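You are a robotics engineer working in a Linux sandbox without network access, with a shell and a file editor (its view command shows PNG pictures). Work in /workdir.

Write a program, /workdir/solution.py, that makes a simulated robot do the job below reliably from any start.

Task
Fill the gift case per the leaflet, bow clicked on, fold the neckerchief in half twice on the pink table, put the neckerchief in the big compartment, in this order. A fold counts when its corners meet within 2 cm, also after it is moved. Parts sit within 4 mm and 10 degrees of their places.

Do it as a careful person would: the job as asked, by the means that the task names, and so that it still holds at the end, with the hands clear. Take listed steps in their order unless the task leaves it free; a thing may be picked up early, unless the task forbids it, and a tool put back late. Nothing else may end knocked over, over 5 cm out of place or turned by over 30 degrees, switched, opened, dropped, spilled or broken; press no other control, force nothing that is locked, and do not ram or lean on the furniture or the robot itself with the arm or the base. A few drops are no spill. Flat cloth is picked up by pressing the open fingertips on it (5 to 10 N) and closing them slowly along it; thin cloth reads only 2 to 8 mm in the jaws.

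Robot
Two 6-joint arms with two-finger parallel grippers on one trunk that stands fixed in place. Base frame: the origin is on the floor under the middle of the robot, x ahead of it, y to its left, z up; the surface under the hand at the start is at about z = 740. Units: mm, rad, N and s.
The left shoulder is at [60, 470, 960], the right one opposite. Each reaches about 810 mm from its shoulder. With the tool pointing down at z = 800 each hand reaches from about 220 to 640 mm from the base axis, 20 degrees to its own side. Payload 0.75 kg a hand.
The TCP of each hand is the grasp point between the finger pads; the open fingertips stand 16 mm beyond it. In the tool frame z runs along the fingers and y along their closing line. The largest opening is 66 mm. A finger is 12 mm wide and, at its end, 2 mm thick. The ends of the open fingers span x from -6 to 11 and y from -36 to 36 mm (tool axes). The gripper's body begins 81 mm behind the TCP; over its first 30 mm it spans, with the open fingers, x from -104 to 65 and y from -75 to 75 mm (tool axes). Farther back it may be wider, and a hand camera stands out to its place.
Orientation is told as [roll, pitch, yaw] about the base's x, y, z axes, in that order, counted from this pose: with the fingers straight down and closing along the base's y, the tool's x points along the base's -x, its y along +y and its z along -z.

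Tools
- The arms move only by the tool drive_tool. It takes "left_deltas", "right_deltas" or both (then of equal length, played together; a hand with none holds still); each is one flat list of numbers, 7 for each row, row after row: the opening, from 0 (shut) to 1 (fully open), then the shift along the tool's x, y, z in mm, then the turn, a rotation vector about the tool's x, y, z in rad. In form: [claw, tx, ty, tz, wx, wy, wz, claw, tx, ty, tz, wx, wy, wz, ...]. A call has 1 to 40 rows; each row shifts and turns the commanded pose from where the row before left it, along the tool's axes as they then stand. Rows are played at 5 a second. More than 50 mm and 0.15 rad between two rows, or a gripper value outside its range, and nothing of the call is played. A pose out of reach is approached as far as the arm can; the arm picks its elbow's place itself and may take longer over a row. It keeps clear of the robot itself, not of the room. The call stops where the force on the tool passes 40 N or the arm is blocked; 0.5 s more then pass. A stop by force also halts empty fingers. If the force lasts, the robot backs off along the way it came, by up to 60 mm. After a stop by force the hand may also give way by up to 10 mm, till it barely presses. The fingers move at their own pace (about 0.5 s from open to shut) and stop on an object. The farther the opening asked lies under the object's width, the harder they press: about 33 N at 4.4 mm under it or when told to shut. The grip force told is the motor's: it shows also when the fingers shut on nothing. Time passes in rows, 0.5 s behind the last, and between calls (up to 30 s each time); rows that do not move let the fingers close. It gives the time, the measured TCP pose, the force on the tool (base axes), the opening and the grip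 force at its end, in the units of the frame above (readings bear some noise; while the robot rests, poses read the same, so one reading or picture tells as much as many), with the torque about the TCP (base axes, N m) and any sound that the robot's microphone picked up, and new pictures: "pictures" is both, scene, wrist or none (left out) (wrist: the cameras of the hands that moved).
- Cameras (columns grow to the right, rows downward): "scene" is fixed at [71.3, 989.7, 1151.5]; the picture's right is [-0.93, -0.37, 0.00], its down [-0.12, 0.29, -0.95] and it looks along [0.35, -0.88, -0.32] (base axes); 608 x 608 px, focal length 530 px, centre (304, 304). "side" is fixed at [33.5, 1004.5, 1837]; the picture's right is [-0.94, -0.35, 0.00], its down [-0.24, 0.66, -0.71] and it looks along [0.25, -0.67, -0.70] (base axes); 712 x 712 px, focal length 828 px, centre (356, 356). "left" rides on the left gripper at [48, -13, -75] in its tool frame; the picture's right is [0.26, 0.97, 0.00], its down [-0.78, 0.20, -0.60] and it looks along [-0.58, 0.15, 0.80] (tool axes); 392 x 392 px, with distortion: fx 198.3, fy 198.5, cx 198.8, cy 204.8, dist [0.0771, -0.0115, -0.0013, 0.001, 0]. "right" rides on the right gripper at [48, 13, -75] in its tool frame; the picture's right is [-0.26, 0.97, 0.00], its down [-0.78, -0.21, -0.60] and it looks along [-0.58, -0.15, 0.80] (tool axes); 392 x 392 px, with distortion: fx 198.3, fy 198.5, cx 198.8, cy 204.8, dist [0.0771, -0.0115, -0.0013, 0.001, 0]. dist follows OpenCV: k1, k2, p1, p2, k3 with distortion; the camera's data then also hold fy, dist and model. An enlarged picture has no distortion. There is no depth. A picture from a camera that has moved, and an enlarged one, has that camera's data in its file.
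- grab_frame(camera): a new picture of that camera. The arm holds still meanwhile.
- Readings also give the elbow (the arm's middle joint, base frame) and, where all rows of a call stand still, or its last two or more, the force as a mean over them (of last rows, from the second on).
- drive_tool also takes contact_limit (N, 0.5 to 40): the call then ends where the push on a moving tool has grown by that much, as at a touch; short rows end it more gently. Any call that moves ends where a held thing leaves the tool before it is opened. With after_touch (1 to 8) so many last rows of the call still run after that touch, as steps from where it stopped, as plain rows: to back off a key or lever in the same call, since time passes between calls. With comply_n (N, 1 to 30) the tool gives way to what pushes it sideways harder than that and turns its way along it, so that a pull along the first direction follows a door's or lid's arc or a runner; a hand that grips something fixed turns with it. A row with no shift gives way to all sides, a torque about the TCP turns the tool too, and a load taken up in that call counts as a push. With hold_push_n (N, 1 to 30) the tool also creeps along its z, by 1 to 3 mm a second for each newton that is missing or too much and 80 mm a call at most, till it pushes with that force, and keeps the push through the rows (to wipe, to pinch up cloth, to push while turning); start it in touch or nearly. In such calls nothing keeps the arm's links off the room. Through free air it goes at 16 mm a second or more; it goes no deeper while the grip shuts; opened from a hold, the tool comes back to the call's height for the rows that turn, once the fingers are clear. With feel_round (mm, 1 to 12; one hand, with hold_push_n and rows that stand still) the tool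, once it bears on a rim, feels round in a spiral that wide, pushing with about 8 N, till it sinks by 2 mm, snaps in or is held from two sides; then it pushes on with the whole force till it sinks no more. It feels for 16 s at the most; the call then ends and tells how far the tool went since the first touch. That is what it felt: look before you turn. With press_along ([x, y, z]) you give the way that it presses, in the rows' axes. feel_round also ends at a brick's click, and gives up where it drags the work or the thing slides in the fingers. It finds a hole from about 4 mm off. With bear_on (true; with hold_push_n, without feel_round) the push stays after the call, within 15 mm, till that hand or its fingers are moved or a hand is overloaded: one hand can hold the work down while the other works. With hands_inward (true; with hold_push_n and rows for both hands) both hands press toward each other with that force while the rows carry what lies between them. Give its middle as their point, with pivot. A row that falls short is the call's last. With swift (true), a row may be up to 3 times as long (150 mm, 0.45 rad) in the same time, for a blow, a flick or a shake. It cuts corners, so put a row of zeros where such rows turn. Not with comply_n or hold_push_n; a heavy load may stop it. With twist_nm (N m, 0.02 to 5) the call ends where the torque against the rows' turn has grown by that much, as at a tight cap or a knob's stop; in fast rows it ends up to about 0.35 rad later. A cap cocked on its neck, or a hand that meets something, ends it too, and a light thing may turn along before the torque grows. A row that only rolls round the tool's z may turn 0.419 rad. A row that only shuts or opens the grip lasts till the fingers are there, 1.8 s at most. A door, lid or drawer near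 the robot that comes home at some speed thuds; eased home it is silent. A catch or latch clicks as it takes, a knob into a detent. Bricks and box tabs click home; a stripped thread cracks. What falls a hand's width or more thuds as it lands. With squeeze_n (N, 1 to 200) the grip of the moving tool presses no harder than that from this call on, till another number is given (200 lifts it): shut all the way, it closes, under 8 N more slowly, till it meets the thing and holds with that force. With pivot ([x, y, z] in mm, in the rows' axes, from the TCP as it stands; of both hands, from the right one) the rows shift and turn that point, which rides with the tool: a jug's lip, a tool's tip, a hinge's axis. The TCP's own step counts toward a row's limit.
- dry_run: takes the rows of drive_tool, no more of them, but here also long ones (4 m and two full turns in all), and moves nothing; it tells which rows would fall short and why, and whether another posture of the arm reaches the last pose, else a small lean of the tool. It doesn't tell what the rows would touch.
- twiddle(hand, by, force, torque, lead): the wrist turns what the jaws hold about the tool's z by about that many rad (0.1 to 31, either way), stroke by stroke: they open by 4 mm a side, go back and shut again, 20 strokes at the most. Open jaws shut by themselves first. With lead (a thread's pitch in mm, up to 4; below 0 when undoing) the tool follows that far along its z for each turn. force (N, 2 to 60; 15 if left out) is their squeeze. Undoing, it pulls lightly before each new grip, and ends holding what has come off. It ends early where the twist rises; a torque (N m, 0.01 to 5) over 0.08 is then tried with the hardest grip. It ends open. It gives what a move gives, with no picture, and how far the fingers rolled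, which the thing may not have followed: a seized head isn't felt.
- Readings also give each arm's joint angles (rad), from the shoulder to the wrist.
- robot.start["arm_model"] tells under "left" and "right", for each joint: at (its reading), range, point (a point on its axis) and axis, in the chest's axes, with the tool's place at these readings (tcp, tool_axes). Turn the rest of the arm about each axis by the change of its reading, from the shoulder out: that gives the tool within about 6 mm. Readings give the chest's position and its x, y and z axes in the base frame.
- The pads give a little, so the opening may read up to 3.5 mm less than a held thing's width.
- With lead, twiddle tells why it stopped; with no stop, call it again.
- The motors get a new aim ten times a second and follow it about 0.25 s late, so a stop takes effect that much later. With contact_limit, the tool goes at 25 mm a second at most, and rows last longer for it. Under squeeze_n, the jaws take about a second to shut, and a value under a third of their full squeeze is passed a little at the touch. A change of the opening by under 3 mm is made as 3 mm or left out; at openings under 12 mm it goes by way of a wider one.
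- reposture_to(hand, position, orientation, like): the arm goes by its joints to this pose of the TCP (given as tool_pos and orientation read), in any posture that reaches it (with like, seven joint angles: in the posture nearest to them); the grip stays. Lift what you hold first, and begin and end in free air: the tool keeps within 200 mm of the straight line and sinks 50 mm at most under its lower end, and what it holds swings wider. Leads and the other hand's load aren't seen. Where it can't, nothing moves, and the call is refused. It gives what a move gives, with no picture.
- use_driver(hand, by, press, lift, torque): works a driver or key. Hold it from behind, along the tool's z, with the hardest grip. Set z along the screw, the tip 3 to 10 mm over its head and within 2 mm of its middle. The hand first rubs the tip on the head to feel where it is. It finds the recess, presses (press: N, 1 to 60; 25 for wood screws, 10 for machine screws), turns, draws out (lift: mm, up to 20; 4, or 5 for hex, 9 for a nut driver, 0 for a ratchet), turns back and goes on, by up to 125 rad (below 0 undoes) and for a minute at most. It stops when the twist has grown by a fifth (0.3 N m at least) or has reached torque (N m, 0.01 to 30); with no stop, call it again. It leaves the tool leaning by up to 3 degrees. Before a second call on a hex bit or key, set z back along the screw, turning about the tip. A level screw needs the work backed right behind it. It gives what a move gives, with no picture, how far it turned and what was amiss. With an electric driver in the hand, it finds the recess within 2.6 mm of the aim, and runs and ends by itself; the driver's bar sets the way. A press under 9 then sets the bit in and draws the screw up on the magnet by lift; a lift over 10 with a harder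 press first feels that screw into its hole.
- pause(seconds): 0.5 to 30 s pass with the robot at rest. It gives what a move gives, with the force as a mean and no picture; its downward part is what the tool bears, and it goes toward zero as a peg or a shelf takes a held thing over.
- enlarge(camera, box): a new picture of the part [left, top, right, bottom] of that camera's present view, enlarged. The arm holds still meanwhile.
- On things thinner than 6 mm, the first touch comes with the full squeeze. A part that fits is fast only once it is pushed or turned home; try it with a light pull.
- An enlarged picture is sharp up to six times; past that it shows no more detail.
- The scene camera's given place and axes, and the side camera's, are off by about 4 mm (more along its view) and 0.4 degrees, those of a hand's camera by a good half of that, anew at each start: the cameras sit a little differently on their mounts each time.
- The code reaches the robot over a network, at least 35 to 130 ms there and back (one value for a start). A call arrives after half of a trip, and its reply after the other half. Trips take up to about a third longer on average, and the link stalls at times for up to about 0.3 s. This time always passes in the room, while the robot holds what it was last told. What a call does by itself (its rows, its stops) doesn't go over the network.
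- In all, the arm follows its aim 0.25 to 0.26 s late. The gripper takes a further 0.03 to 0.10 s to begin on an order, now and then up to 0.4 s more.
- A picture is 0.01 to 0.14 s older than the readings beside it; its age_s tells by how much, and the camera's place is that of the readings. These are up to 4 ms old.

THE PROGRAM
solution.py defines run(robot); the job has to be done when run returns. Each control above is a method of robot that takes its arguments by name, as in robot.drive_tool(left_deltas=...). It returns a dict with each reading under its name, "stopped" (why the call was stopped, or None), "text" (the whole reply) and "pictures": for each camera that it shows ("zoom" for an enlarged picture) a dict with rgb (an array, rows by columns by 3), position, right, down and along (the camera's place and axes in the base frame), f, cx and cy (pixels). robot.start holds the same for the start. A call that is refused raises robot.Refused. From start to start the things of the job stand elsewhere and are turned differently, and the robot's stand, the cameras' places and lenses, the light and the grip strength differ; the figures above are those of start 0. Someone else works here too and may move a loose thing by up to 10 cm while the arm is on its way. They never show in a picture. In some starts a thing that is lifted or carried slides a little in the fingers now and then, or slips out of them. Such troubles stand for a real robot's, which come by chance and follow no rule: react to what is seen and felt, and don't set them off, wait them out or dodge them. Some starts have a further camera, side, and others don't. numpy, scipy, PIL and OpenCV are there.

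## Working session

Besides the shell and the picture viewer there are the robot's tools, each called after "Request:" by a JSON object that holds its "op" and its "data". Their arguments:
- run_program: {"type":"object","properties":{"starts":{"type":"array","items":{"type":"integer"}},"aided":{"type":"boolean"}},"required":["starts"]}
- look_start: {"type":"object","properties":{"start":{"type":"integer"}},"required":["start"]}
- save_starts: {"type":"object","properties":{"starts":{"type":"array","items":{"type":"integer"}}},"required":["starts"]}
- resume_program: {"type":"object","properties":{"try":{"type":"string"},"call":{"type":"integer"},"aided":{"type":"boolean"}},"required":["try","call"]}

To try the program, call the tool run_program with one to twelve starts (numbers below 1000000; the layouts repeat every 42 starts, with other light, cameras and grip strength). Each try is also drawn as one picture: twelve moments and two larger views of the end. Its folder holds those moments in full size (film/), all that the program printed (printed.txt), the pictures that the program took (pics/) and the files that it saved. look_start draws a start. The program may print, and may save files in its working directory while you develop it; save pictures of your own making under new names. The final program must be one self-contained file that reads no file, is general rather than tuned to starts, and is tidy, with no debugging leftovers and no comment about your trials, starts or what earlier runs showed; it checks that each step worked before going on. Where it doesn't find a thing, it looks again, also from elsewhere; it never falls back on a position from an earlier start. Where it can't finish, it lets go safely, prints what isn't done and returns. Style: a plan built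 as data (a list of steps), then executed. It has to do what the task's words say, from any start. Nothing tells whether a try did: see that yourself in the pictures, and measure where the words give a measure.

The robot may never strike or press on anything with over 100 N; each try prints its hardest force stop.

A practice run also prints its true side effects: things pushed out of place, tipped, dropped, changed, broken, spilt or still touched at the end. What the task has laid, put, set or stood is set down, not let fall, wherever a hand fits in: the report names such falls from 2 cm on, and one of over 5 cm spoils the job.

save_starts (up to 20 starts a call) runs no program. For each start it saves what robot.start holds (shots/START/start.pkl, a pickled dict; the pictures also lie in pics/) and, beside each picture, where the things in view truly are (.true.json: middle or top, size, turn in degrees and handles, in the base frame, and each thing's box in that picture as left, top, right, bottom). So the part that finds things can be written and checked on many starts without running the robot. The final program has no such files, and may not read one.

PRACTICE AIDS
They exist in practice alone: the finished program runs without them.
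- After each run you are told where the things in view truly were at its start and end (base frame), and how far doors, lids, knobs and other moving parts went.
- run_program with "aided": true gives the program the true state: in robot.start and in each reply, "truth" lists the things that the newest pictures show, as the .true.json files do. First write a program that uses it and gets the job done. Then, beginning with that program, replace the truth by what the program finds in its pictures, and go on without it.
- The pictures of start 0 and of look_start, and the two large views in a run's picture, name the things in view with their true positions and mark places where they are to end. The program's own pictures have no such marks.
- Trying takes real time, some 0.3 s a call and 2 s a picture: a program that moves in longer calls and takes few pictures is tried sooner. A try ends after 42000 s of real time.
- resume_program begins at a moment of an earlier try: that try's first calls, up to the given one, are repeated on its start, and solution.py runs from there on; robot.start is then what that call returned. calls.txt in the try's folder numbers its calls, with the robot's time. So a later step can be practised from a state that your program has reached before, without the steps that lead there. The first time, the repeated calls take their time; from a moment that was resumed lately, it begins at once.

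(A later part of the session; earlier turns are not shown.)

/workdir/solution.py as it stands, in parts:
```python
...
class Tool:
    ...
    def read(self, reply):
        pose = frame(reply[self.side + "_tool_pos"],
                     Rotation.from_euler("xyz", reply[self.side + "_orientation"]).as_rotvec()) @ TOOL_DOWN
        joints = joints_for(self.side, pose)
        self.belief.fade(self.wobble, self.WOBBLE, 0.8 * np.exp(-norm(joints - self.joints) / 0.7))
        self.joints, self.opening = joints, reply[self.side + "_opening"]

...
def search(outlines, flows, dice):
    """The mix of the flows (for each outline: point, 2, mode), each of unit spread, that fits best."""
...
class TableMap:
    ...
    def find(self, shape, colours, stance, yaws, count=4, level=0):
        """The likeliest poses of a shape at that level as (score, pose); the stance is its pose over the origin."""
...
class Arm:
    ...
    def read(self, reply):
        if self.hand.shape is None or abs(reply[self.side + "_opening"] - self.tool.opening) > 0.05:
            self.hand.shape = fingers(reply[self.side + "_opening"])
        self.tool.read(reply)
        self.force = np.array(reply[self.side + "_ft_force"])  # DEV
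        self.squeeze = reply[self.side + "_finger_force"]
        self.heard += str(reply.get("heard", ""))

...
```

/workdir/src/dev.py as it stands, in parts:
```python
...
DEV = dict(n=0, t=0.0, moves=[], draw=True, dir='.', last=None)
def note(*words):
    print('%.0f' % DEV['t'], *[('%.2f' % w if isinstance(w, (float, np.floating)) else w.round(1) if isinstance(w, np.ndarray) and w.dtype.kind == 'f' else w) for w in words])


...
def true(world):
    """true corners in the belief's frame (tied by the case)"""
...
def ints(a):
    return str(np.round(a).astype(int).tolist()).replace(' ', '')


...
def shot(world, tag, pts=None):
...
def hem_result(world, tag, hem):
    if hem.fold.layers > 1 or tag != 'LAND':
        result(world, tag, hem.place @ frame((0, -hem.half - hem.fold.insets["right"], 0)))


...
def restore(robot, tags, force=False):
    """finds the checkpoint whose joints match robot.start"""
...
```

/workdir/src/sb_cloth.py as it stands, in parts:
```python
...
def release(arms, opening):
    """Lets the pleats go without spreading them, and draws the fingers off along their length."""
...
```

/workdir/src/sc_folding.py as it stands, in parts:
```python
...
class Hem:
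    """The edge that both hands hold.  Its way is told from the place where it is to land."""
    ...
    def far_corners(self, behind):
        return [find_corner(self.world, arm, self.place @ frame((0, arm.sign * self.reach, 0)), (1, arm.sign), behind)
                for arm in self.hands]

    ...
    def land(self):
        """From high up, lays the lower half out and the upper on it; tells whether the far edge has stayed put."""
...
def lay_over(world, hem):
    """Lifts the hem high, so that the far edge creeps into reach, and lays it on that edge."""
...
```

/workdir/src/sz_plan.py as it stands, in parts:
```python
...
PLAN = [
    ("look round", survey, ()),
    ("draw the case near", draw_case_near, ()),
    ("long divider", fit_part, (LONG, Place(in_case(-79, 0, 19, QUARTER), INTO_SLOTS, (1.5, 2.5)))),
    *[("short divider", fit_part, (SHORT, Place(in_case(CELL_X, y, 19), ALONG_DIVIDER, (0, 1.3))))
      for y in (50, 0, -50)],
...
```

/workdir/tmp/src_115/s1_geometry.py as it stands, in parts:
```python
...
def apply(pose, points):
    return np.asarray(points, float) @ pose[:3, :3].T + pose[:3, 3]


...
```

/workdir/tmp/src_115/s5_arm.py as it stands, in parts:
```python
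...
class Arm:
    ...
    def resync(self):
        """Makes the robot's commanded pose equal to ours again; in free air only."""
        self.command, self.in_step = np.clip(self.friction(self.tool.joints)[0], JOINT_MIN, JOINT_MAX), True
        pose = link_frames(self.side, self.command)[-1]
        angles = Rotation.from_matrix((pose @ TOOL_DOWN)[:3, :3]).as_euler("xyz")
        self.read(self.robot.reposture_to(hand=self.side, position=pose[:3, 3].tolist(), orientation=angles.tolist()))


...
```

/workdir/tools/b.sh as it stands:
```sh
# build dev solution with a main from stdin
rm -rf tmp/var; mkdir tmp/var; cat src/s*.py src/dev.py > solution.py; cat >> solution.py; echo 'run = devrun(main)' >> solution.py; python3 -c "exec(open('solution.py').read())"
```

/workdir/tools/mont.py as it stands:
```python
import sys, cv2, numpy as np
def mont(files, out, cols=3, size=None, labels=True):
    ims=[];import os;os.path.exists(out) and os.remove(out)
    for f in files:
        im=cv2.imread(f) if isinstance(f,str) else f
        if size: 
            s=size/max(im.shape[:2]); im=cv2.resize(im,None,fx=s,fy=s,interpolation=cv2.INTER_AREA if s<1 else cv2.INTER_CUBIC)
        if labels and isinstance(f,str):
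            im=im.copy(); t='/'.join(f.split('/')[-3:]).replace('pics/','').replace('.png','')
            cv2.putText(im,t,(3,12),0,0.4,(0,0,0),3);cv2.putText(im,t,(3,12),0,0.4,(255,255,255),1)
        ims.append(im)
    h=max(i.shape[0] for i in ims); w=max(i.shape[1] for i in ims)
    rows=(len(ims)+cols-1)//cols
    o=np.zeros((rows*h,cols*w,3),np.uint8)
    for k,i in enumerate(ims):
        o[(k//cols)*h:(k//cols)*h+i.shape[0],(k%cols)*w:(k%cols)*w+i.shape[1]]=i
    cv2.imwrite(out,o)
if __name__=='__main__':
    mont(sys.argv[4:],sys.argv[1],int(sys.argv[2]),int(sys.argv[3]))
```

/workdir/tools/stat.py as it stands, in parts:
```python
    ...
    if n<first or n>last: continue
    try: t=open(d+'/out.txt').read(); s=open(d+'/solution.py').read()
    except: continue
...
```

```bash
cd /workdir && cat src/dev.py; cat tmp/full.py tmp/cloth.py; ls runs/128_start110; grep -n -E "cp_|CHECK|checkpoint|UPl|UPr|HELD|LAND|SHUT" runs/128_start110/out.txt | cut -c1-200 | tail -40
```

```text
import contextlib, pickle, time, os, traceback
np.set_printoptions(precision=2, suppress=True, linewidth=200)
DEV = dict(n=0, t=0.0, moves=[], draw=True, dir='.', last=None)


def note(*words):
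    print('%.0f' % DEV['t'], *[('%.2f' % w if isinstance(w, (float, np.floating)) else w.round(1) if isinstance(w, np.ndarray) and w.dtype.kind == 'f' else w) for w in words])


def record(reply):
    DEV['t'] = reply['time_s']
    if reply['stopped'] or 'short' in reply['text'] or 'measured one' in reply['text']:
        note('STOP', [l[:40] + l[40:].split('as the arm can')[-1][:90] for l in reply['text'].split('\n') if 'stopped in' in l or 'reach' in l])


def trace(view, node, outline, share):
    if not DEV['draw']:
        return
    if not hasattr(view, 'im'):
        DEV['n'] += 1
        view.id = DEV['n']
        view.im = np.clip(view.rgb[..., ::-1], 0, 255).astype(np.uint8).copy()
        view.k = 0
    if len(outline) >= 12:
        view.pose = view.camera.pose()
        off, q = outline.match(2)
        for u, g in zip(outline.pixels, q):
            cv2.circle(view.im, tuple(np.round(u * 16).astype(int)), 6, (0, 255, 0) if g > 0.25 else (255, 255, 0), -1, cv2.LINE_AA, 4)
        view.k += 1
        cv2.putText(view.im, '%s %.2f' % (node.name, share), (3, 14 + 12 * view.k), 0, 0.4, (255, 255, 255), 1)
    cv2.imwrite('%s/v%03d_%s.jpg' % (DEV['dir'], view.id, view.camera.name), view.im, [1, 92])


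class Recorder:
    def __init__(self, robot):
        self.robot, self.start, self.Refused, self.log, self.truth = robot, robot.start, robot.Refused, [('start', {}, robot.start)], {}

    def __getattr__(self, name):
        def call(**k):
            r = getattr(self.robot, name)(**k)
            self.log.append((name, k, r))
            if r.get('truth'):
                new = {t['name'] for t in r['truth']}
                same = DEV.get('truth_t') == DEV['t']
                DEV['truth'] = r['truth'] + [t for t in DEV.get('truth') or [] if t['name'] not in new or (same and t['centre'] not in [u.get('centre') for u in r['truth']] if 'centre' in t else False)]
                DEV['truth_t'] = DEV['t']
            return r
        return call


def devrun(main):
    def go(robot):
        rec = Recorder(robot)
        with contextlib.redirect_stdout(open('out.txt', 'w', buffering=1)):
            try:
                t = time.time()
                main(rec)
            except Exception:
                print(traceback.format_exc())
            finally:
                print('real', time.time() - t, 'cpu', time.process_time())
                pickle.dump(DEV['moves'], open('moves.pkl', 'wb'))
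                pickle.dump([(n, k, {a: ({c: {d: e for d, e in p.items() if d != 'rgb'} for c, p in b.items()} if a == 'pictures' else b) for a, b in r.items()}) for n, k, r in rec.log], open('log.pkl', 'wb'))
    return go


def compare(world, names=None):
    tr = DEV.get('truth') or []
    c = [t for t in tr if t['name'] == 'gift case']
    if not c:
        return
    M = frame((*c[0]['centre'][:2], 740), (0, 0, np.radians(c[0]['yaw'] + 90))) @ inv(world.case.pose())
    out = []
    for p in world.things:
        T = M @ p.pose()
        ts = [t for t in tr if t['name'] == p.name]
        if names and (p.name not in names or p is not next(x for x in world.parts if x.name == p.name and not x.place)):
            continue
        if ts:
            t = min(ts, key=lambda t: norm(T[:3, 3] - t['centre']))
            n = 360 / getattr(getattr(p, 'kind', None), 'symmetry', 4)
            out.append('%s %s %.0f' % (p.name[:5], (T[:3, 3] - t['centre']).round(1), 0 if n < 20 else (np.degrees(heading(T[:, 0])) - t.get('yaw', 0) + 45) % 90 - 45))
        else:
            out.append('%s @%s %.0f' % (p.name[:7], T[:3, 3].round(), np.degrees(heading(T[:, 0]))))
    note('ERR', '; '.join(out), 'MISSING', [p.name for p in world.parts if p not in world.things])


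def true_misfit(part, place):
    tr = DEV.get('truth') or []
    c = [t for t in tr if t['name'] == 'gift case']
    ts = [t for t in tr if t['name'] == part.name]
    if not c or not ts:
        return None
    M = inv(frame((*c[0]['centre'][:2], 740), (0, 0, np.radians(c[0]['yaw'] + 90))))
    t = min(ts, key=lambda t: norm(apply(M, t['centre']) - place.local[:3, 3]))
    return '%s yaw %s tilt %s case %s %s' % ((apply(M, t['centre']) - place.local[:3, 3]).round(1), t['yaw'], t.get('tilt'), c[0]['centre'][:2], c[0]['yaw'])


def all_steps(robot, first=0, last=99):
    world = DEV['world'] = World(robot)
    for name, f, a in PLAN[:2] + PLAN[max(first, 2):last]:
        note('STEP', name)
        checkpoint(world, 'step%d' % [id(s[2]) if s[2] else s[0] for s in PLAN].index(id(a) if a else name))
        if not carry_out(world, name, f, a):
            return note('FAILED', name)


def variant():
    for k in range(99):
        try:
            os.mkdir('/workdir/tmp/var/%d' % k)
            note('VARIANT', k)
            return k
        except FileExistsError:
            pass


def true(world):
    """true corners in the belief's frame (tied by the case)"""
    for cam in world.fixed_cameras[::-1] + ['right', 'left']:
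        tr = world.robot.grab_frame(camera=cam).get('truth') if world.robot.start.get('truth') else None
        t = [t for t in tr or [] if t['name'] == 'neckerchief']
        if t:
            c = DEV['corners'] = np.array(t[0]['own_corners'], float); DEV['top'] = int(t[0]['top_z'] - 740), t[0].get('lies_open')
            if world.cloth.layers == 1 and c[:, 2].max() < 742 and norm(c[0] - c[3]) > 300:
                DEV['M'] = world.cloth.pose() @ inv(frame((*c.mean(0)[:2], 740), (0, 0, heading(c[2] - c[1] + c[3] - c[0]))))
            return apply(DEV.get('M', np.eye(4)), c)


def ints(a):
    return str(np.round(a).astype(int).tolist()).replace(' ', '')


def near(world, tag, F):
    c = true(world)
    if c is not None:
        d = apply(inv(F), c); note(tag, ints(d[norm(d, axis=1) < 60]))


def filled(world, arm):
    K = world.case.pose(); r = Room(world, arm, world.things)
    r.solids += [(CASE, inv(K))] + [(a[0].shape, inv(K @ a[1].local)) for _, _, a in PLAN if len(a) == 2 and isinstance(a[0], Kind)]
    return int(r.arm_gap(arm.pose()))


def held(world, tag, F, arms):
    c = true(world)
    if c is not None:
        ds = [apply(inv(F), c) - apply(inv(F), a.tip()) for a in arms]
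        note(tag + str(world.cloth.layers), *[ints(d[norm(d, axis=1) < 70]) for d in ds])


def shot(world, tag, pts=None):
    if DEV.get('shots') is not False and world.robot.start.get('truth'):
        if pts is None:
            m = true(world); pts = np.r_[m + 30, m - 30, m - (70, 0, 0)]
        v = world.picture('scene', pts); DEV['k'] = DEV.get('k', 0) + 1
        if v:
            cv2.imwrite('c%02d_%s%d.jpg' % (DEV['k'], tag, world.cloth.layers), np.clip(v.rgb[..., ::-1], 0, 255).astype(np.uint8))


def result(world, tag, F):
    c = true(world)
    if c is not None:
        pairs = [(0, 3), (1, 2)] if world.cloth.layers == 1 else list(itertools.combinations(range(4), 2))
        d = np.array([c[i] - c[j] for i, j in pairs])
        rel = (d if len(d) == 2 else c[:3] - c[3]) @ F[:3, :3]
        note(tag + str(world.cloth.layers), 'gap %d xy %d' % (round(norm(d, axis=1).max()), round(norm(d[:, :2], axis=1).max())), ints(rel), ints(apply(inv(F), c)[3 if len(rel) == 3 else 2, :2]), *DEV['top'])
        shot(world, tag)


def hem_result(world, tag, hem):
    if hem.fold.layers > 1 or tag != 'LAND':
        result(world, tag, hem.place @ frame((0, -hem.half - hem.fold.insets["right"], 0)))


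def checkpoint(world, tag, extra=None):
    import sys, types
    if not DEV.get('checkpoints'):
        return
    m = sys.modules[__name__] = types.ModuleType(__name__); m.__dict__.update(globals())

    class P(pickle.Pickler):
        def persistent_id(self, o):
            return 'robot' if o is world.robot else 'none' if isinstance(o, np.ndarray) and o.size > 140000 and o is not world.belief.cov else known.get(id(o))
    known = constants(); known = {id(v): k for k, v in known.items()}
    P(open('cp_%s.pkl' % tag, 'wb')).dump((world, extra, {k: DEV[k] for k in ('M', 't') if k in DEV}))
    note('CHECKPOINT', tag, len(world.robot.log) - 1)


def constants():
    c = {k: v for k, v in globals().items() if isinstance(v, (Shape, Kind))}
    c.update({'plan%d_%d' % (i, j): a for i, step in enumerate(PLAN) for j, a in enumerate(step[2])})
    return c


def restore(robot, tags, force=False):
    """finds the checkpoint whose joints match robot.start"""
    import sys, types, glob
    m = sys.modules[__name__] = types.ModuleType(__name__); m.__dict__.update(globals()); known = constants()

    class U(pickle.Unpickler):
        def persistent_load(self, k):
            return robot if k == 'robot' else known.get(k)
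    for f in sorted(glob.glob('/workdir/runs/%s.pkl' % tags)):
        world, extra, dev = U(open(f, 'rb')).load()
        if force:
            for a in world.arms.values():
                a.read(robot.start); a.command, a.in_step = a.tool.joints, False
        if all(norm(a.tool.joints - joints_for(s, frame(robot.start[s + '_tool_pos'], Rotation.from_euler('xyz', robot.start[s + '_orientation']).as_rotvec()) @ TOOL_DOWN)) < 0.012 for s, a in world.arms.items()):
            DEV.update(dev, world=world); note('RESTORED', f.split('/')[-2:])
            return world, extra
    raise Trouble('no checkpoint')


def draw_silhouette(views, grid, mask, free):
    ims = [np.uint8(np.clip(sample(v.rgb, v.project(grid))[..., ::-1], 0, 255)) * v.shows(v.project(grid))[..., None] for v in views]
    ims = [cv2.resize(i, None, fx=2, fy=2) for i in ims]
    for i in ims:
        cv2.drawContours(i, cv2.findContours(cv2.resize(np.uint8(mask), None, fx=2, fy=2), cv2.RETR_LIST, cv2.CHAIN_APPROX_NONE)[0], -1, (0, 255, 0), 1)
    DEV['k'] = DEV.get('k', 0) + 1
    cv2.imwrite('s%02d.jpg' % DEV['k'], np.hstack([i[110:-110, 110:-110][::-1] for i in ims]))
def main(robot):
    DEV.update(draw=False, checkpoints=True, shots=False)
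    all_steps(robot)
def main(robot):
    DEV.update(draw=False, checkpoints=True, shots=False)
    globals()['TRIES'] = 4
    all_steps(robot, 12)
calls.txt
cp_fold1.pkl
cp_fold2.pkl
cp_over1.pkl
cp_over2.pkl
cp_press1.pkl
cp_press2.pkl
cp_press3.pkl
cp_ready.pkl
cp_step0.pkl
cp_step1.pkl
cp_step10.pkl
cp_step11.pkl
cp_step12.pkl
cp_step13.pkl
cp_step14.pkl
cp_step15.pkl
cp_step16.pkl
cp_step2.pkl
cp_step3.pkl
cp_step4.pkl
cp_step5.pkl
cp_step6.pkl
cp_step7.pkl
cp_step8.pkl
cp_step9.pkl
film
film.png
log.pkl
moves.pkl
out.txt
pics
printed.txt
s01.jpg
s02.jpg
s03.jpg
s04.jpg
s05.jpg
s06.jpg
s07.jpg
s08.jpg
s09.jpg
s10.jpg
s11.jpg
s12.jpg
s13.jpg
s14.jpg
s15.jpg
s16.jpg
s17.jpg
s18.jpg
s19.jpg
s20.jpg
s21.jpg
s22.jpg
s23.jpg
s24.jpg
s25.jpg
s26.jpg
solution.py
2:0 CHECKPOINT step0 0
82:51 CHECKPOINT step1 30
87:82 CHECKPOINT step2 40
113:114 CHECKPOINT step3 70
139:153 CHECKPOINT step4 103
168:190 CHECKPOINT step5 135
198:232 CHECKPOINT step6 171
225:264 CHECKPOINT step7 203
252:298 CHECKPOINT step8 236
279:332 CHECKPOINT step9 270
306:363 CHECKPOINT step10 302
332:397 CHECKPOINT step11 334
359:430 CHECKPOINT step12 367
373:480 CHECKPOINT press1 397
374:483 SHUT [(2.0, 2.3), (1.6, 4.9)]
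375:487 UPr1 [[-1,-15,7]]
377:487 HELD1 [[-1,-14,7]] [[0,11,6]]
387:508 CHECKPOINT over1 426
390:532 CHECKPOINT fold1 436
392:532 CHECKPOINT step13 436
396:556 CHECKPOINT step14 444
410:608 CHECKPOINT press2 474
411:612 SHUT [(1.6, 23.2)]
412:615 UPl2 [[-8,-26,11],[-14,-25,5]]
413:619 SHUT [(2.0, 6.9)]
414:622 UPr2 [[-3,-25,16],[-4,-23,9]]
416:622 HELD2 [[-3,-25,16],[-4,-23,9]] []
426:643 CHECKPOINT over2 507
427:644 LAND2 gap 45 xy 44 [[-4,38,14],[-12,1,22],[-22,-2,20]] [-2,-3] 26 0.22
433:680 CHECKPOINT fold2 526
435:680 CHECKPOINT step15 526
447:737 CHECKPOINT ready 552
450:750 CHECKPOINT press3 558
451:753 SHUT [(3.8, 5.6)]
452:757 UPr4 []
459:773 CHECKPOINT step16 570
```

```bash
cd /workdir && sed -n 396,414p runs/128_start110/calls.txt | cut -c1-110; sed -n 372,391p runs/128_start110/out.txt | cut -c1-160; grep -n -E "CHECKPOINT (press1|over1)|HELD1" runs/125_start97/out.txt; cat src/s5_arm.py
```

```text
396 478.2 s drive_tool
397 479.7 s drive_tool
398 483.1 s drive_tool
399 484.5 s drive_tool
400 486.9 s drive_tool
401 486.9 s grab_frame
402 487.0 s grab_frame
403 488.4 s drive_tool
404 488.5 s grab_frame
405 491.2 s drive_tool
406 491.3 s grab_frame
407 494.1 s drive_tool
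408 494.1 s grab_frame
409 494.2 s grab_frame
410 494.4 s grab_frame
411 494.5 s grab_frame
412 494.6 s grab_frame
413 496.4 s drive_tool
414 496.5 s grab_frame
480 touch left [ 0.3 -0.7  0.5] [-2.8 -2.1 -6. ] [ 1.5 -2.6 12.6]
480 CHECKPOINT press1 397
483 SHUT [(2.0, 2.3), (1.6, 4.9)]
487 UPr1 [[-1,-15,7]]
487 TEST ['r', 'l'] [(1.6, 14.0), (1.3, 13.2)]
487 HELD1 [[-1,-14,7]] [[0,11,6]]
488 AT50_1 [[-1,-14,7]]
491 AT120_1 [[-1,-16,7]]
494 AT210_1 [[-1,-16,6]]
494 SEEN left [[1,1,0]]
494 SEEN right [[0,-4,0]]
496 SEEN left [[4,0,0]]
496 SEEN right [[-1,-4,0]]
503 SEEN left [[0,-1,0]]
503 SEEN right [[-2,-3,0]]
508 CHECKPOINT over1 426
520 REL1 gap 49 xy 48 [[-48,-1,12],[3,7,6]] [-4,-8] 20 0.48
532 OUTLINE [ 422.  -254.2] 97.75 [333.8 147.8] [152.9 340.2]
532 CHECKPOINT fold1 436
532 STEP swing the neckerchief round
403:511 CHECKPOINT press1 401
407:518 HELD1 [[-2,-12,6]] [[2,12,7]]
417:538 CHECKPOINT over1 429


# ---------------------------------------------------------------------------------------------
# Moving an arm
# ---------------------------------------------------------------------------------------------

class Arm:
    """Drives one soft arm: each joint is aimed past its goal by its sag and its friction."""
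    SAG = np.array([0, -0.0025, -0.0015, -0.024, -0.005, 0])
    PLAY = np.array([0.0018, 0.0023, 0.001, 0.0024, 0.003, 0.0025])
    PLAY_PER_LOAD = np.array([0, 0.0015, 0.0013, 0, 0.004, 0])
    GIVE = 0.0028  # rad for each N m

    def __init__(self, robot, belief, side):
        self.robot, self.side, self.sign, self.tool = robot, side, np.sign(SHOULDERS[side][1]), Tool(belief, side)
        self.hand = Node(belief, self.tool, np.eye(4), np.zeros(6), name=side + " hand")
        self.grip, self.bias, self.held, self.heard = FULL_OPENING, np.zeros(6), None, ""
        self.read(robot.start)
        self.command, self.in_step = self.tool.joints, False

    def read(self, reply):
        if self.hand.shape is None or abs(reply[self.side + "_opening"] - self.tool.opening) > 0.05:
            self.hand.shape = fingers(reply[self.side + "_opening"])
        self.tool.read(reply)
        self.force = np.array(reply[self.side + "_ft_force"])  # DEV
        self.squeeze = reply[self.side + "_finger_force"]
        self.heard += str(reply.get("heard", ""))

    def pose(self):
        return self.tool.pose()

    def shapes(self):
        frames = self.tool.frames()
        return [(shape, frames[link]) for link, shape in [*ARM_SHAPES.items(), (5, self.hand.shape)]]

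    def tip(self):
        return apply(self.pose(), FINGERTIP)

    def leeway(self, pose):
        """How far the joints are from their limits at that pose."""
        joints = self.tool.readings_at(pose)
        return min((joints - JOINT_MIN).min(), (JOINT_MAX - joints).min())

    def reaches(self, pose):
        return self.leeway(pose) > 0.03

    def allowed(self, joints):
        """The nearest command that the robot takes: within the joints' ranges, and clear of its stand."""
        joints = np.clip(joints, JOINT_MIN - 0.1 * (JOINT_MIN > 0), JOINT_MAX)
        pose = link_frames(self.side, joints)[-1]
        lack = 22.5 - STAND.distances(apply(pose, RAIL)).min()
        return joints_for(self.side, frame((lack, 0, 0)) @ pose) if lack > 0 else joints

    def friction(self, joints):
        """The middle and half the width of the band of commands in which the joints stay there."""
        load = gravity_torques(link_frames(self.side, joints))
        return joints + self.bias + self.SAG * load, self.PLAY + self.PLAY_PER_LOAD * abs(load)

    def aims(self, path):
        """Commands that first take up the play and then lead the joints along the path."""
        middle, play = self.friction(self.tool.joints)
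        lead, last, aims = np.clip((self.command - middle) / play, -1, 1), self.tool.joints, []
        for joints in path:
            lead = np.clip(lead + (joints - last) / 0.001, -1, 1)
            if not aims:
                aims.append(middle + 0.8 * lead * play)
            middle, play = self.friction(joints)
            aims.append(middle + lead * play)
            last = joints
        return [self.allowed(aim) for aim in aims]

    def follow(self, path, grips=None, learn=0.0, **options):
        drive({self: path}, {self: grips}, learn, **options)

    def move(self, pose, step=8.0, learn=0.0, **options):
        """Goes in a straight line, by step mm a row."""
        self.follow([self.tool.readings_at(p) for p in line(self.pose(), pose, step)], learn=learn, **options)

    def settle(self, pose, tolerance=1.2, point=FINGERTIP, height=4.5):
        """Lines the point of the tool up over its goal.  It sinks with each try, to keep the play on one side."""
        for attempt in range(5):
            goal = within_reach(self, raised(pose, height * (1 - attempt / 4)))
            self.move(goal, learn=0.5 if attempt else 0.75)
            miss = apply(self.pose(), point) - apply(goal, point)
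            if norm(miss * (1, 1, 0.5)) < tolerance * (1 + attempt / 5):
                break
        note("settle", attempt, miss, turn_of(self.pose() @ inv(goal)) * 1e3)  # DEV

    def bent(self, joints, force):
        """The joint readings to aim at so that the hand, held at these, pushes with the force."""
        frames = link_frames(self.side, joints)
        axes, origins = joint_axes(frames)
        return joints + self.GIVE * np.cross(axes, frames[-1][:3, 3] - origins) @ force / 1000

    def push(self, force, path=None, grips=None):
        """Pushes on what the hand touches with the given force, and keeps that up along the poses of a path."""
        if path is None:
            self.follow([self.bent(self.tool.joints, share * force) for share in (0.4, 0.7, 1, 1)])
        else:
            self.follow([self.bent(self.tool.readings_at(pose), force) for pose in path], grips)

    def set_grip(self, opening, **options):
        self.grip = opening
        self.read(self.robot.drive_tool(**{self.side + "_deltas": [opening / FULL_OPENING] + [0] * 6}, **options))

    def resync(self):
        """Makes the robot's commanded pose equal to ours again; in free air only."""
        self.command, self.in_step = np.clip(self.friction(self.tool.joints)[0], JOINT_MIN, JOINT_MAX), True
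        pose = link_frames(self.side, self.command)[-1]
        angles = Rotation.from_matrix((pose @ TOOL_DOWN)[:3, :3]).as_euler("xyz")
        self.read(self.robot.reposture_to(hand=self.side, position=pose[:3, 3].tolist(), orientation=angles.tolist()))


def drive(paths, grips, learn=0.0, **options):
    """Plays equally long paths of joint readings on one or both arms, with an opening for each step if given.

    learn is how much of the final miss goes into the arms' bias.
    """
    rows = {arm: [] for arm in paths}
    for k, aims in enumerate(zip(*[arm.aims(path) for arm, path in paths.items()])):
        legs = [[link_frames(arm.side, joints)[-1] for joints in (arm.command, aim)] for arm, aim in zip(paths, aims)]
        count = max(len(line(*leg, 48, 0.145)) for leg in legs)
        for arm, aim, (start, end) in zip(paths, aims, legs):
            arm.command = aim
            if k and grips.get(arm) is not None:
                arm.grip = grips[arm][k - 1]
            shift, turn = (inv(start) @ end)[:3, 3] / count, turn_of(inv(start) @ end) / count
            rows[arm] += [[arm.grip / FULL_OPENING, *apply(frame(turn=-turn * i), shift), *turn] for i in range(count)]
    play(rows, **options)
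    for arm, path in paths.items():
        arm.bias = np.clip(arm.bias + learn * (path[-1] - arm.tool.joints), -0.025, 0.025)


def play(rows, **options):
    """Sends equally many rows of drive_tool to one or both arms."""
    robot, count = next((arm.robot, len(own)) for arm, own in rows.items())
    for first in range(0, count, 40):
        deltas = {arm.side + "_deltas": np.ravel(own[first:first + 40]).tolist() for arm, own in rows.items()}
        reply = robot.drive_tool(**deltas, **options)
        for arm in rows:
            arm.grip = deltas[arm.side + "_deltas"][-7] * FULL_OPENING
            arm.read(reply)
        record(reply)  # DEV
        if reply["stopped"] or "now the measured one" in reply["text"] or "out of reach" in reply["text"]:
            for arm in rows:
                arm.command, arm.in_step = arm.tool.joints, False
            raise (Slipped if "left the tool" in reply["text"] else Trouble)("the arm was stopped")
```

```bash
cd /workdir && cat > tmp/reland.py <<'E'
def main(robot):
    DEV.update(draw=False, checkpoints=False, shots=True)
    world, pinches = restore(robot, RUN + '/cp_press1', force=True)
    for a in world.arms.values():
        a.grip = 0; a.resync()
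    fold = PLAN[12][2][0]
    go = Hem.go
    def spy(self, x, y, z, *a):
        go(self, x, y, z, *a)
        c = true(world); note('AT', x, z, ints(apply(inv(self.place), c)), [a.tool.opening for a in self.hands]); shot(world, 'at%d' % z, np.r_[c + 30, c - 30, c - (200, 0, 0)])
    Hem.go = spy
    lay_over(world, Hem(world, fold, {p.arm: p for p in pinches}))
RUN = '128_start110'
E
sh tools/b.sh < tmp/reland.py
```

```text
(no output)
```

Request:
{"op": "resume_program", "data": {"try": "128_start110", "call": 400, "aided": true}}

```text
start 110: the program ran to its end; ended at 519 s after 53 calls; force stops 0; side effects: none; picture: runs/134_start110/film.png
truly, at the start (base frame, mm): long divider middle [415.0, 202.0, 765.0], turned 0.0 degrees; short divider middle [285.0, 333.0, 765.0], turned -90.0 degrees; short divider middle [285.0, 297.0, 765.0], turned -90.0 degrees; short divider middle [285.0, 261.0, 765.0], turned -90.0 degrees; greeting card middle [285.0, 369.0, 767.0], turned 0.0 degrees; soap box middle [487.0, 357.0, 779.0], turned -92.0 degrees; rose water bottle middle [421.0, 292.0, 785.0], turned -76.0 degrees; amber oil bottle middle [359.0, 388.0, 785.0], turned -124.0 degrees; incense box middle [532.0, 261.0, 779.0], turned 137.0 degrees; red bow middle [610.0, 222.0, 752.0], turned 19.0 degrees; neckerchief middle [417.0, -299.0, 740.0], its own corners [[243.0, -133.0, 740.0], [251.0, -473.0, 740.0], [591.0, -465.0, 740.0], [583.0, -125.0, 740.0]], 100% lying open; pink table top [580.0, -70.0, 740.0], turned -90.0 degrees; big compartment top [447.0, 45.0, 746.0], turned -90.0 degrees; gift case middle [415.0, 45.0, 765.0], turned -90.0 degrees
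truly, at the end (base frame, mm): long divider middle [317.0, 66.0, 765.0], turned -90.0 degrees; short divider middle [288.0, 15.0, 765.0], turned -90.0 degrees; short divider middle [288.0, 65.0, 765.0], turned -90.0 degrees; short divider middle [288.0, 115.0, 765.0], turned -90.0 degrees; greeting card middle [535.0, 6.0, 799.0], turned 90.0 degrees; soap box middle [288.0, 140.0, 785.0], turned -180.0 degrees; rose water bottle middle [289.0, 90.0, 791.0], turned -126.0 degrees; amber oil bottle middle [288.0, 39.0, 791.0], turned 173.0 degrees; incense box middle [289.0, -10.0, 785.0], turned 91.0 degrees; red bow middle [535.0, 66.0, 788.0], turned 0.0 degrees; neckerchief middle [420.0, -257.0, 742.0], its own corners [[438.0, -86.0, 759.0], [520.0, -404.0, 750.0], [522.0, -408.0, 740.0], [449.0, -77.0, 740.0]], 49% lying open; big compartment top [428.0, 66.0, 746.0], turned -90.0 degrees; gift case middle [396.0, 66.0, 765.0], turned -90.0 degrees; gift case leaflet middle [795.0, -8.0, 873.0], turned -95.0 degrees; perfume box middle [910.0, -480.0, 802.0], turned -89.0 degrees; perfume box middle [910.0, -558.0, 802.0], turned -92.0 degrees
```

```bash
cd /workdir && cut -c1-200 runs/134_start110/out.txt; python3 tools/mont.py tmp/m.png 4 400 runs/134_start110/c*.jpg
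```

```text
480 RESTORED ['128_start110', 'cp_press1.pkl']
490 AT 0 50 [[0,164,60],[-3,-165,54],[289,-164,0],[281,176,0]] [1.6, 1.1]
493 AT 0 120 [[-2,200,129],[-4,-129,123],[226,-149,0],[252,189,0]] [1.6, 1.1]
496 AT 0 210 [[-1,204,217],[-1,-129,212],[155,-133,0],[157,208,0]] [1.6, 1.1]
496 SEEN left [[2,1,0]]
496 SEEN right [[0,-3,0]]
498 AT -177 174 [[-177,164,183],[-178,-165,177],[-4,-170,0],[-3,170,0]] [1.6, 1.1]
498 SEEN left [[2,2,0]]
498 SEEN right [[-2,-3,0]]
500 AT -177 168 [[-179,164,181],[-178,-166,173],[-2,-170,0],[0,169,0]] [1.6, 1.1]
502 AT -110 135 [[-110,164,145],[-113,-167,138],[0,-171,0],[0,169,0]] [1.6, 1.1]
505 AT -60 100 [[-60,160,109],[-62,-170,104],[0,-172,0],[1,168,0]] [1.6, 1.1]
505 SEEN left [[2,-2,0]]
505 SEEN right [[-2,-3,0]]
508 AT -25 54 [[-27,160,62],[-28,-168,60],[-2,-174,0],[8,166,0]] [1.6, 1.1]
511 AT -11 24 [[-12,160,32],[-11,-169,28],[-3,-175,0],[13,165,0]] [1.6, 1.1]
512 AT -9 3.70 [[-9,160,13],[-11,-169,9],[-3,-175,0],[12,165,0]] [1.6, 1.1]
512 COVER1 [1,11] [-10,-12,-4,11]
519 REL1 gap 24 xy 14 [[-13,-6,19],[-1,4,10]] [-3,-7] 19 0.49
real 231.74023532867432 cpu 2.811054727
```

View /workdir/tmp/m.png

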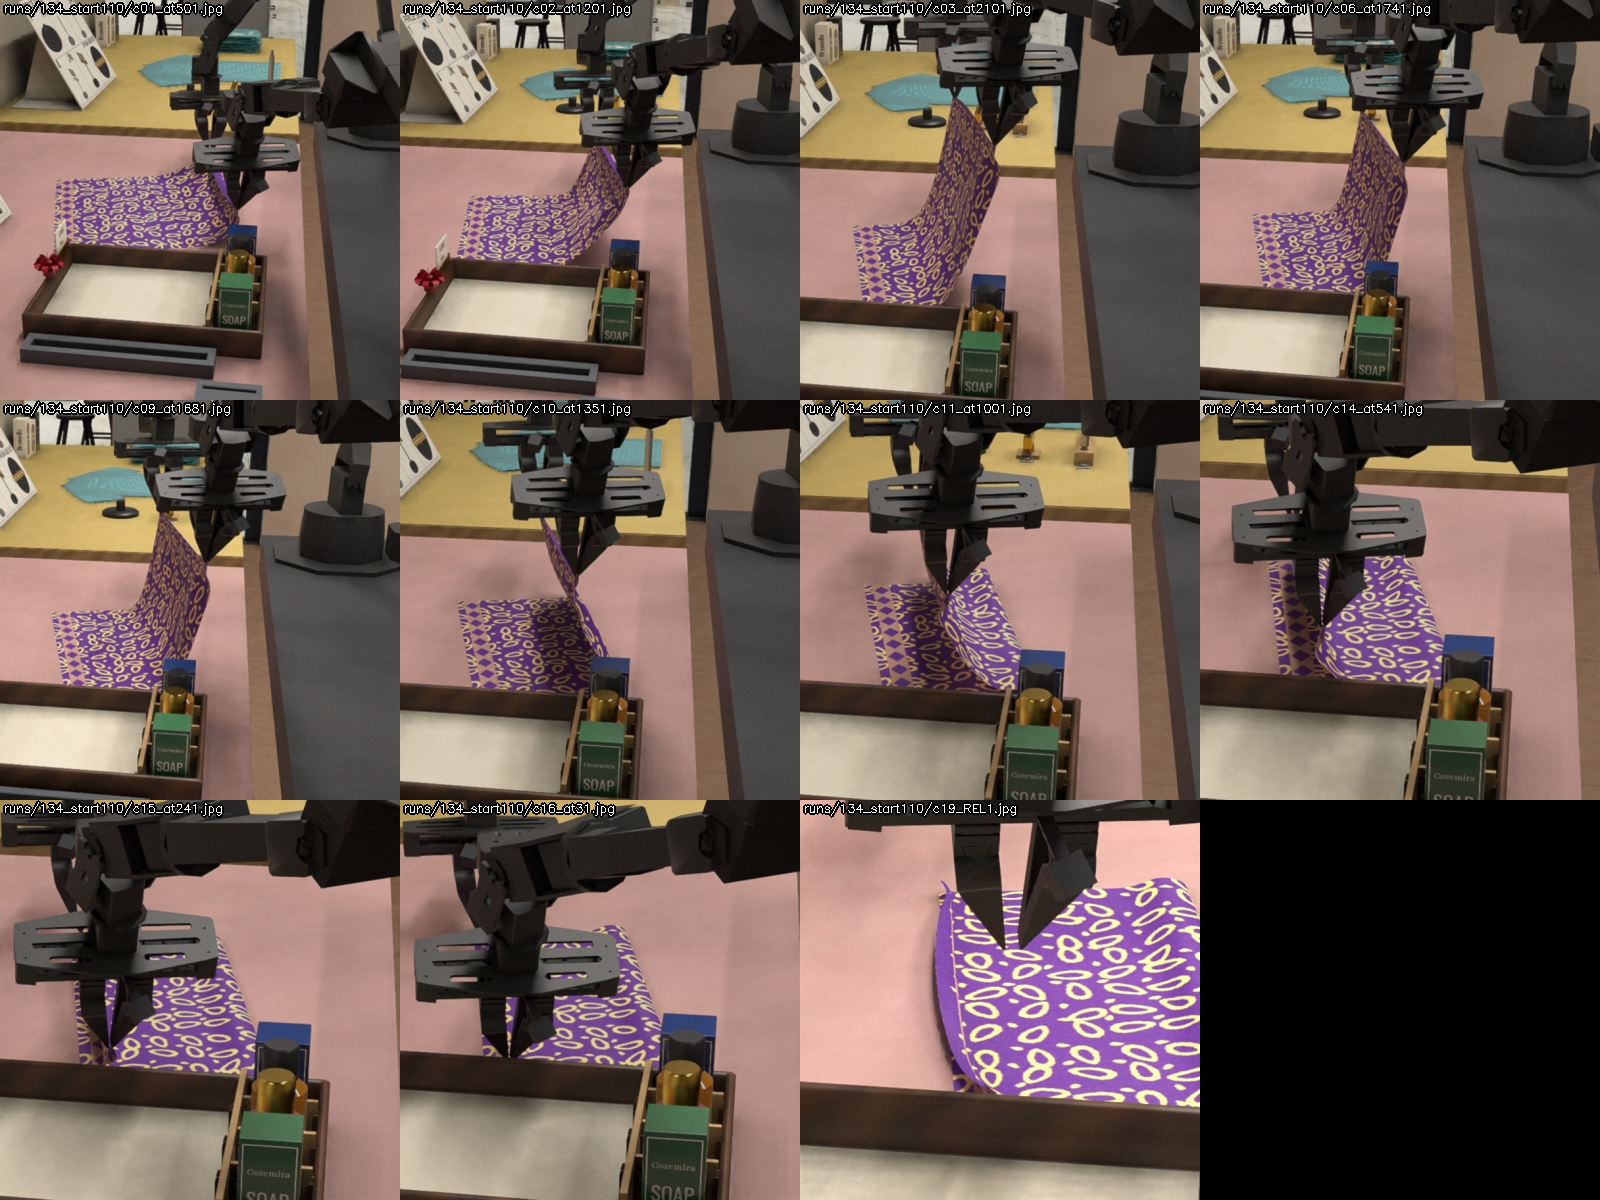

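```bash
cd /workdir && cat > tools/weak.py <<'E'
import glob,re,sys
for d in sorted(glob.glob('runs/*_start*'), key=lambda d:int(d[5:].split('_')[0])):
    n=int(d[5:].split('_')[0])
    if n<int(sys.argv[1]): continue
    try: t=open(d+'/out.txt').read()
    except: continue
    if 'RESTORED' in t or 'TRIAL' in t: continue
    i=t.find('STEP first fold')
    if i<0: continue
    j=t.find('STEP swing'); s=t[i:j if j>0 else None]
    src=open(d+'/solution.py').read()
    f=re.search(r'self.force = (12[^#\n]*)',src); ins=re.search(r'Fold\(1, (\d+), \{"left": (\d+)',src)
    te=re.findall(r"TEST \['r', 'l'\] \[\(([\d.]+), [\d.]+\), \(([\d.]+)",s)
    print(d[5:].replace('start',''), f and f.group(1)[:7], ins and ins.groups(), te, re.findall(r'HELD1 \S+ (\S+)',s), 'miss' * s.count('TROUBLE'), re.findall(r'COVER1 (\S+)',s), re.findall(r'REL1 gap (\d+) xy \d+ \[(\S+?\])',s), re.findall(r'COVER2 (\S+)',t), re.findall(r'INCASE4 gap (\d+)',t))
E
python3 tools/weak.py 100 | tr -d "'" | tr -s ' '
```

```text
100_1 None (34, 21) [] [[[-1,10,5]]] [] [(13, [-8,-5,9])] [] [14]
100_29 None (34, 21) [] [[[-1,14,2]]] [] [(17, [-5,-3,1])] [] [10]
100_27 None (34, 21) [] [[[-1,14,10]]] [] [(16, [7,-6,13])] [] [12]
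100_16 None (34, 21) [] [[[-1,13,7]]] [] [(7, [3,-7,0])] [] [21]
100_11 None (34, 21) [] [[[-2,12,3]]] [] [(10, [-1,-5,6])] [] [11]
100_0 None (34, 21) [] [[[-2,15,7]]] [] [(11, [5,-6,7])] [] [13]
105_67 None (34, 21) [(1.8, 1.8)] [[[-2,15,9]]] [] [(18, [11,-13,7])] [] []
105_58 None (34, 21) [(1.8, 1.8)] [[[0,16,6]]] [] [(8, [1,-4,0])] [] [17]
105_63 None (34, 21) [(1.6, 1.0)] [[[0,10,7]]] [] [(15, [-1,-12,9])] [] [20]
105_56 None (34, 21) [(1.5, 1.5)] [[[0,14,9]]] [] [(12, [8,-8,3])] [] [14]
105_46 None (34, 21) [(1.8, 1.5)] [[[0,14,6]]] [] [(10, [3,-5,5])] [] [16]
109_6 None (34, 21) [(1.7, 1.7)] [[[-2,13,6]]] [] [(13, [0,-7,11])] [] []
109_9 None (34, 21) [(1.7, 1.7)] [[[-1,15,1]]] [] [(7, [-6,-2,2])] [] [15]
109_2 None (34, 21) [(1.8, 1.8)] [[[-4,15,8]]] miss [] [(16, [12,-10,0])] [] [16]
109_17 None (34, 21) [(1.8, 1.8)] [[[-3,16,6]]] miss [] [(10, [-1,-9,1])] [] []
109_25 None (34, 21) [(1.7, 1.2)] [[[-1,10,7]]] [] [(13, [0,-8,10])] [] [18]
109_18 None (34, 21) [] [] missmissmiss [] [] [] []
116_1 12 + 14 (34, 23) [(1.8, 1.6)] [[[-10,12,7]]] [] [(22, [-10,-10,17])] [] [17]
116_6 12 + 14 (34, 23) [(1.7, 1.7)] [[[-2,9,9]]] [] [(14, [5,-10,8])] [] [15]
116_63 12 + 14 (34, 23) [(1.6, 1.6)] [[[0,12,3]]] [] [(12, [4,-9,7])] [] [15]
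116_17 12 + 14 (34, 23) [(1.0, 1.8)] [[[0,17,5]]] [] [(8, [-7,-3,1])] [] [10]
116_25 12 + 14 (34, 23) [(1.7, 1.7)] [[[-1,10,11]]] [] [(16, [-2,-10,12])] [] [21]
116_18 12 + 14 (34, 23) [(1.7, 1.7)] [[[-4,16,4]]] [] [(8, [-6,-3,3])] [] [25]
125_97 12 + 14 (34, 23) [(1.6, 1.2)] [[[2,12,7]]] [] [(49, [-49,-4,1])] [] [51]
125_96 12 + 14 (34, 23) [(1.8, 1.8)] [[[-1,18,4]]] [] [(13, [-1,-1,7])] [] [9]
125_100 12 + 14 (34, 23) [(1.8, 1.5)] [[[-2,16,5]]] [] [(10, [0,-7,7])] [] [9]
125_92 12 + 14 (34, 23) [(1.6, 1.6)] [[[-1,20,0]]] [] [(10, [-2,-4,1])] [] [8]
125_86 12 + 14 (34, 23) [(1.8, 1.8)] [[[-9,14,-2]]] [] [(16, [-2,-10,12])] [] [12]
128_103 12 + 14 (34, 23) [(1.6, 1.6)] [[[0,13,6]]] [] [(14, [-4,-2,3])] [] [6]
128_89 12 + 14 (34, 23) [(1.7, 1.7)] [[[-5,18,-3]]] [] [(11, [-5,-4,3])] [] [13]
128_104 12 + 14 (34, 23) [(1.6, 1.6)] [[[-2,13,5]]] [] [(11, [-4,-6,8])] [] [12]
128_110 12 + 14 (34, 23) [(1.6, 1.3)] [[[0,11,6]]] [] [(49, [-48,-1,12])] [] [48]
128_106 12 + 14 (34, 23) [(1.7, 1.7)] [[[2,19,3]]] [] [(9, [0,-4,8])] [] [16]
128_97 12 + 14 (34, 23) [(1.6, 1.6)] [[[0,16,4]]] [] [(10, [-5,-3,7])] [] [8]
```

```bash
cd /workdir && cat > tmp/reland2.py <<'E'
def main(robot):
    DEV.update(draw=False, checkpoints=False, shots=True)
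    world, hem = restore(robot, '12[58]_start*/cp_over1')
    hem.reach, hem.tipped = hem.half + 17, False
    go = Hem.go
    def spy(self, x, y, z, *a):
        go(self, x, y, z, *a)
        c = true(world); note('AT', x, z, ints(apply(inv(self.place), c)), [a.tool.opening for a in self.hands])
        if z in (210, 168, 54): shot(world, 'at%d' % z, np.r_[c + 30, c - 30, c - (200, 0, 0)])
    Hem.go = spy
    hem.go(-9, -4, 3.7)
    note('COVER', [(inv(hem.place) @ corner)[0, 3] for corner in hem.far_corners(45)])
    for _ in range(2):
        for x, height in ((-40, 54), (-130, 150), (-130, 210)):
            hem.go(x, 0, height)
        if hem.land():
            break
    release(hem.hands, 7)
    hem_result(world, "REL", hem)
E
sh tools/b.sh < tmp/reland2.py
```

```text
(no output)
```

Request:
{"op": "resume_program", "data": {"try": "128_start110", "call": 426, "aided": true}}

```text
start 110: the program ran to its end; ended at 541 s after 49 calls; force stops 0; side effects: none; picture: runs/135_start110/film.png
truly, at the start (base frame, mm): long divider middle [415.0, 202.0, 765.0], turned 0.0 degrees; short divider middle [285.0, 333.0, 765.0], turned -90.0 degrees; short divider middle [285.0, 297.0, 765.0], turned -90.0 degrees; short divider middle [285.0, 261.0, 765.0], turned -90.0 degrees; greeting card middle [285.0, 369.0, 767.0], turned 0.0 degrees; soap box middle [487.0, 357.0, 779.0], turned -92.0 degrees; rose water bottle middle [421.0, 292.0, 785.0], turned -76.0 degrees; amber oil bottle middle [359.0, 388.0, 785.0], turned -124.0 degrees; incense box middle [532.0, 261.0, 779.0], turned 137.0 degrees; red bow middle [610.0, 222.0, 752.0], turned 19.0 degrees; neckerchief middle [417.0, -299.0, 740.0], its own corners [[243.0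, -133.0, 740.0], [251.0, -473.0, 740.0], [591.0, -465.0, 740.0], [583.0, -125.0, 740.0]], 100% lying open; pink table top [580.0, -70.0, 740.0], turned -90.0 degrees; big compartment top [447.0, 45.0, 746.0], turned -90.0 degrees; gift case middle [415.0, 45.0, 765.0], turned -90.0 degrees
truly, at the end (base frame, mm): long divider middle [317.0, 66.0, 765.0], turned -90.0 degrees; short divider middle [288.0, 15.0, 765.0], turned -90.0 degrees; short divider middle [288.0, 65.0, 765.0], turned -90.0 degrees; short divider middle [288.0, 115.0, 765.0], turned -90.0 degrees; greeting card middle [535.0, 6.0, 799.0], turned 90.0 degrees; soap box middle [288.0, 140.0, 785.0], turned -180.0 degrees; rose water bottle middle [289.0, 90.0, 791.0], turned -126.0 degrees; amber oil bottle middle [288.0, 39.0, 791.0], turned 173.0 degrees; incense box middle [289.0, -10.0, 785.0], turned 91.0 degrees; red bow middle [535.0, 66.0, 788.0], turned 0.0 degrees; neckerchief middle [427.0, -257.0, 743.0], its own corners [[444.0, -84.0, 747.0], [526.0, -406.0, 745.0], [529.0, -404.0, 740.0], [444.0, -75.0, 740.0]], 45% lying open; big compartment top [428.0, 66.0, 746.0], turned -90.0 degrees; gift case middle [396.0, 66.0, 765.0], turned -90.0 degrees; gift case leaflet middle [795.0, -8.0, 873.0], turned -95.0 degrees; perfume box middle [910.0, -480.0, 802.0], turned -89.0 degrees; perfume box middle [910.0, -558.0, 802.0], turned -92.0 degrees
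```

Request:
{"op": "resume_program", "data": {"try": "125_start97", "call": 429, "aided": true}}

```text
start 97: the program ran to its end; ended at 573 s after 49 calls; force stops 0; side effects: none; picture: runs/136_start97/film.png
truly, at the start (base frame, mm): long divider middle [415.0, 402.0, 765.0], turned 0.0 degrees; short divider middle [285.0, 533.0, 765.0], turned -90.0 degrees; short divider middle [285.0, 497.0, 765.0], turned -90.0 degrees; short divider middle [285.0, 461.0, 765.0], turned -90.0 degrees; greeting card middle [285.0, 569.0, 767.0], turned 0.0 degrees; soap box middle [598.0, 546.0, 779.0], turned -62.0 degrees; rose water bottle middle [697.0, 503.0, 785.0], turned 34.0 degrees; amber oil bottle middle [260.0, 632.0, 785.0], turned 33.0 degrees; incense box middle [504.0, 476.0, 779.0], turned -95.0 degrees; red bow middle [374.0, 537.0, 752.0], turned -26.0 degrees; neckerchief middle [421.0, -114.0, 740.0], its own corners [[224.0, 24.0, 740.0], [283.0, -311.0, 740.0], [618.0, -252.0, 740.0], [559.0, 83.0, 740.0]], 100% lying open; pink table top [580.0, 130.0, 740.0], turned -90.0 degrees; big compartment top [447.0, 245.0, 746.0], turned -90.0 degrees; gift case middle [415.0, 245.0, 765.0], turned -90.0 degrees
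truly, at the end (base frame, mm): long divider middle [336.0, 245.0, 765.0], turned -90.0 degrees; short divider middle [307.0, 295.0, 765.0], turned -90.0 degrees; short divider middle [307.0, 245.0, 765.0], turned -90.0 degrees; short divider middle [306.0, 195.0, 765.0], turned -90.0 degrees; greeting card middle [553.0, 185.0, 799.0], turned -90.0 degrees; soap box middle [307.0, 319.0, 785.0], turned -90.0 degrees; rose water bottle middle [308.0, 269.0, 791.0], turned -52.0 degrees; amber oil bottle middle [307.0, 219.0, 791.0], turned -59.0 degrees; incense box middle [307.0, 168.0, 785.0], turned -180.0 degrees; red bow middle [553.0, 245.0, 788.0], turned -135.0 degrees; neckerchief middle [361.0, -267.0, 743.0], its own corners [[370.0, -96.0, 752.0], [430.0, -420.0, 750.0], [453.0, -417.0, 740.0], [372.0, -87.0, 740.0]], 42% lying open; big compartment top [446.0, 245.0, 746.0], turned -90.0 degrees; gift case middle [415.0, 245.0, 765.0], turned -90.0 degrees
```

```bash
cd /workdir; cut -c1-200 runs/135_*/out.txt runs/136_*/out.txt | grep -v SEEN
```

```text
508 RESTORED ['128_start110', 'cp_over1.pkl']
509 AT -9 3.70 [[-9,160,13],[-10,-169,10],[-4,-175,0],[35,161,0]] [1.6, 1.1]
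509 COVER [np.float64(2.1158745889084685), np.float64(34.98241661055306)]
512 AT -40 54 [[-41,166,62],[-40,-166,60],[-4,-174,0],[34,163,0]] [1.6, 1.1]
516 AT -130 150 [[-130,166,156],[-128,-167,157],[2,-181,0],[28,158,0]] [1.6, 1.1]
518 AT -130 210 [[-131,167,213],[-130,-167,216],[-2,-179,0],[23,161,0]] [1.6, 1.1]
520 AT -177 174 [[-176,166,181],[-176,-167,181],[-1,-172,0],[1,168,0]] [1.6, 1.1]
522 AT -177 168 [[-176,165,175],[-175,-166,177],[-1,-171,0],[-1,169,0]] [1.6, 1.1]
525 AT -110 135 [[-110,167,140],[-110,-166,143],[0,-171,0],[-2,169,0]] [1.6, 1.1]
527 AT -60 100 [[-62,163,106],[-61,-170,107],[0,-171,0],[-2,169,0]] [1.6, 1.1]
530 AT -25 54 [[-24,161,60],[-27,-172,61],[-1,-171,0],[0,169,0]] [1.6, 1.1]
533 AT -11 24 [[-12,158,36],[-12,-170,29],[-1,-169,0],[2,171,0]] [1.6, 1.1]
534 AT -9 3.70 [[-10,161,3],[-10,-169,9],[2,-168,0],[-5,170,0]] [1.6, 1.3]
534 COVER1 [3,-6] [-11,-11,0,-6]
541 REL1 gap 11 xy 9 [[-2,-9,7],[-3,-1,5]] [7,3] 17 0.45
real 245.5107238292694 cpu 2.704210739
538 RESTORED ['125_start97', 'cp_over1.pkl']
539 AT -9 3.70 [[-9,161,8],[-9,-168,11],[-9,-168,0],[39,168,0]] [1.6, 1.2]
539 COVER [np.float64(-1.6378230351575098), np.float64(36.48103331574231)]
542 AT -40 54 [[-41,168,58],[-40,-164,60],[-8,-169,0],[39,169,0]] [1.6, 1.2]
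546 AT -130 150 [[-129,164,155],[-130,-165,156],[-2,-180,0],[25,158,0]] [1.6, 1.2]
548 AT -130 210 [[-130,166,216],[-130,-165,216],[-11,-178,0],[3,161,0]] [1.6, 1.2]
551 AT -177 174 [[-175,164,181],[-177,-166,179],[-15,-175,0],[-16,165,0]] [1.6, 1.2]
553 AT -177 168 [[-176,163,173],[-176,-165,174],[-2,-171,0],[-11,168,0]] [1.6, 1.2]
556 AT -110 135 [[-108,165,140],[-112,-166,141],[-4,-172,0],[-12,168,0]] [1.6, 1.2]
559 AT -60 100 [[-57,159,106],[-62,-169,104],[-4,-172,0],[-12,168,0]] [1.6, 1.2]
562 AT -25 54 [[-25,161,61],[-27,-168,60],[-3,-171,0],[2,169,0]] [1.6, 1.2]
564 AT -11 24 [[-10,161,29],[-13,-168,30],[-3,-171,0],[2,169,0]] [1.6, 1.2]
566 AT -9 3.70 [[-9,159,13],[-12,-168,9],[-2,-171,0],[2,169,0]] [1.6, 1.2]
566 COVER1 [1,9] [-9,-14,-3,1]
572 REL1 gap 25 xy 23 [[-4,-8,12],[-23,3,10]] [2,-4] 18 0.42
real 282.15610575675964 cpu 2.678574681
```

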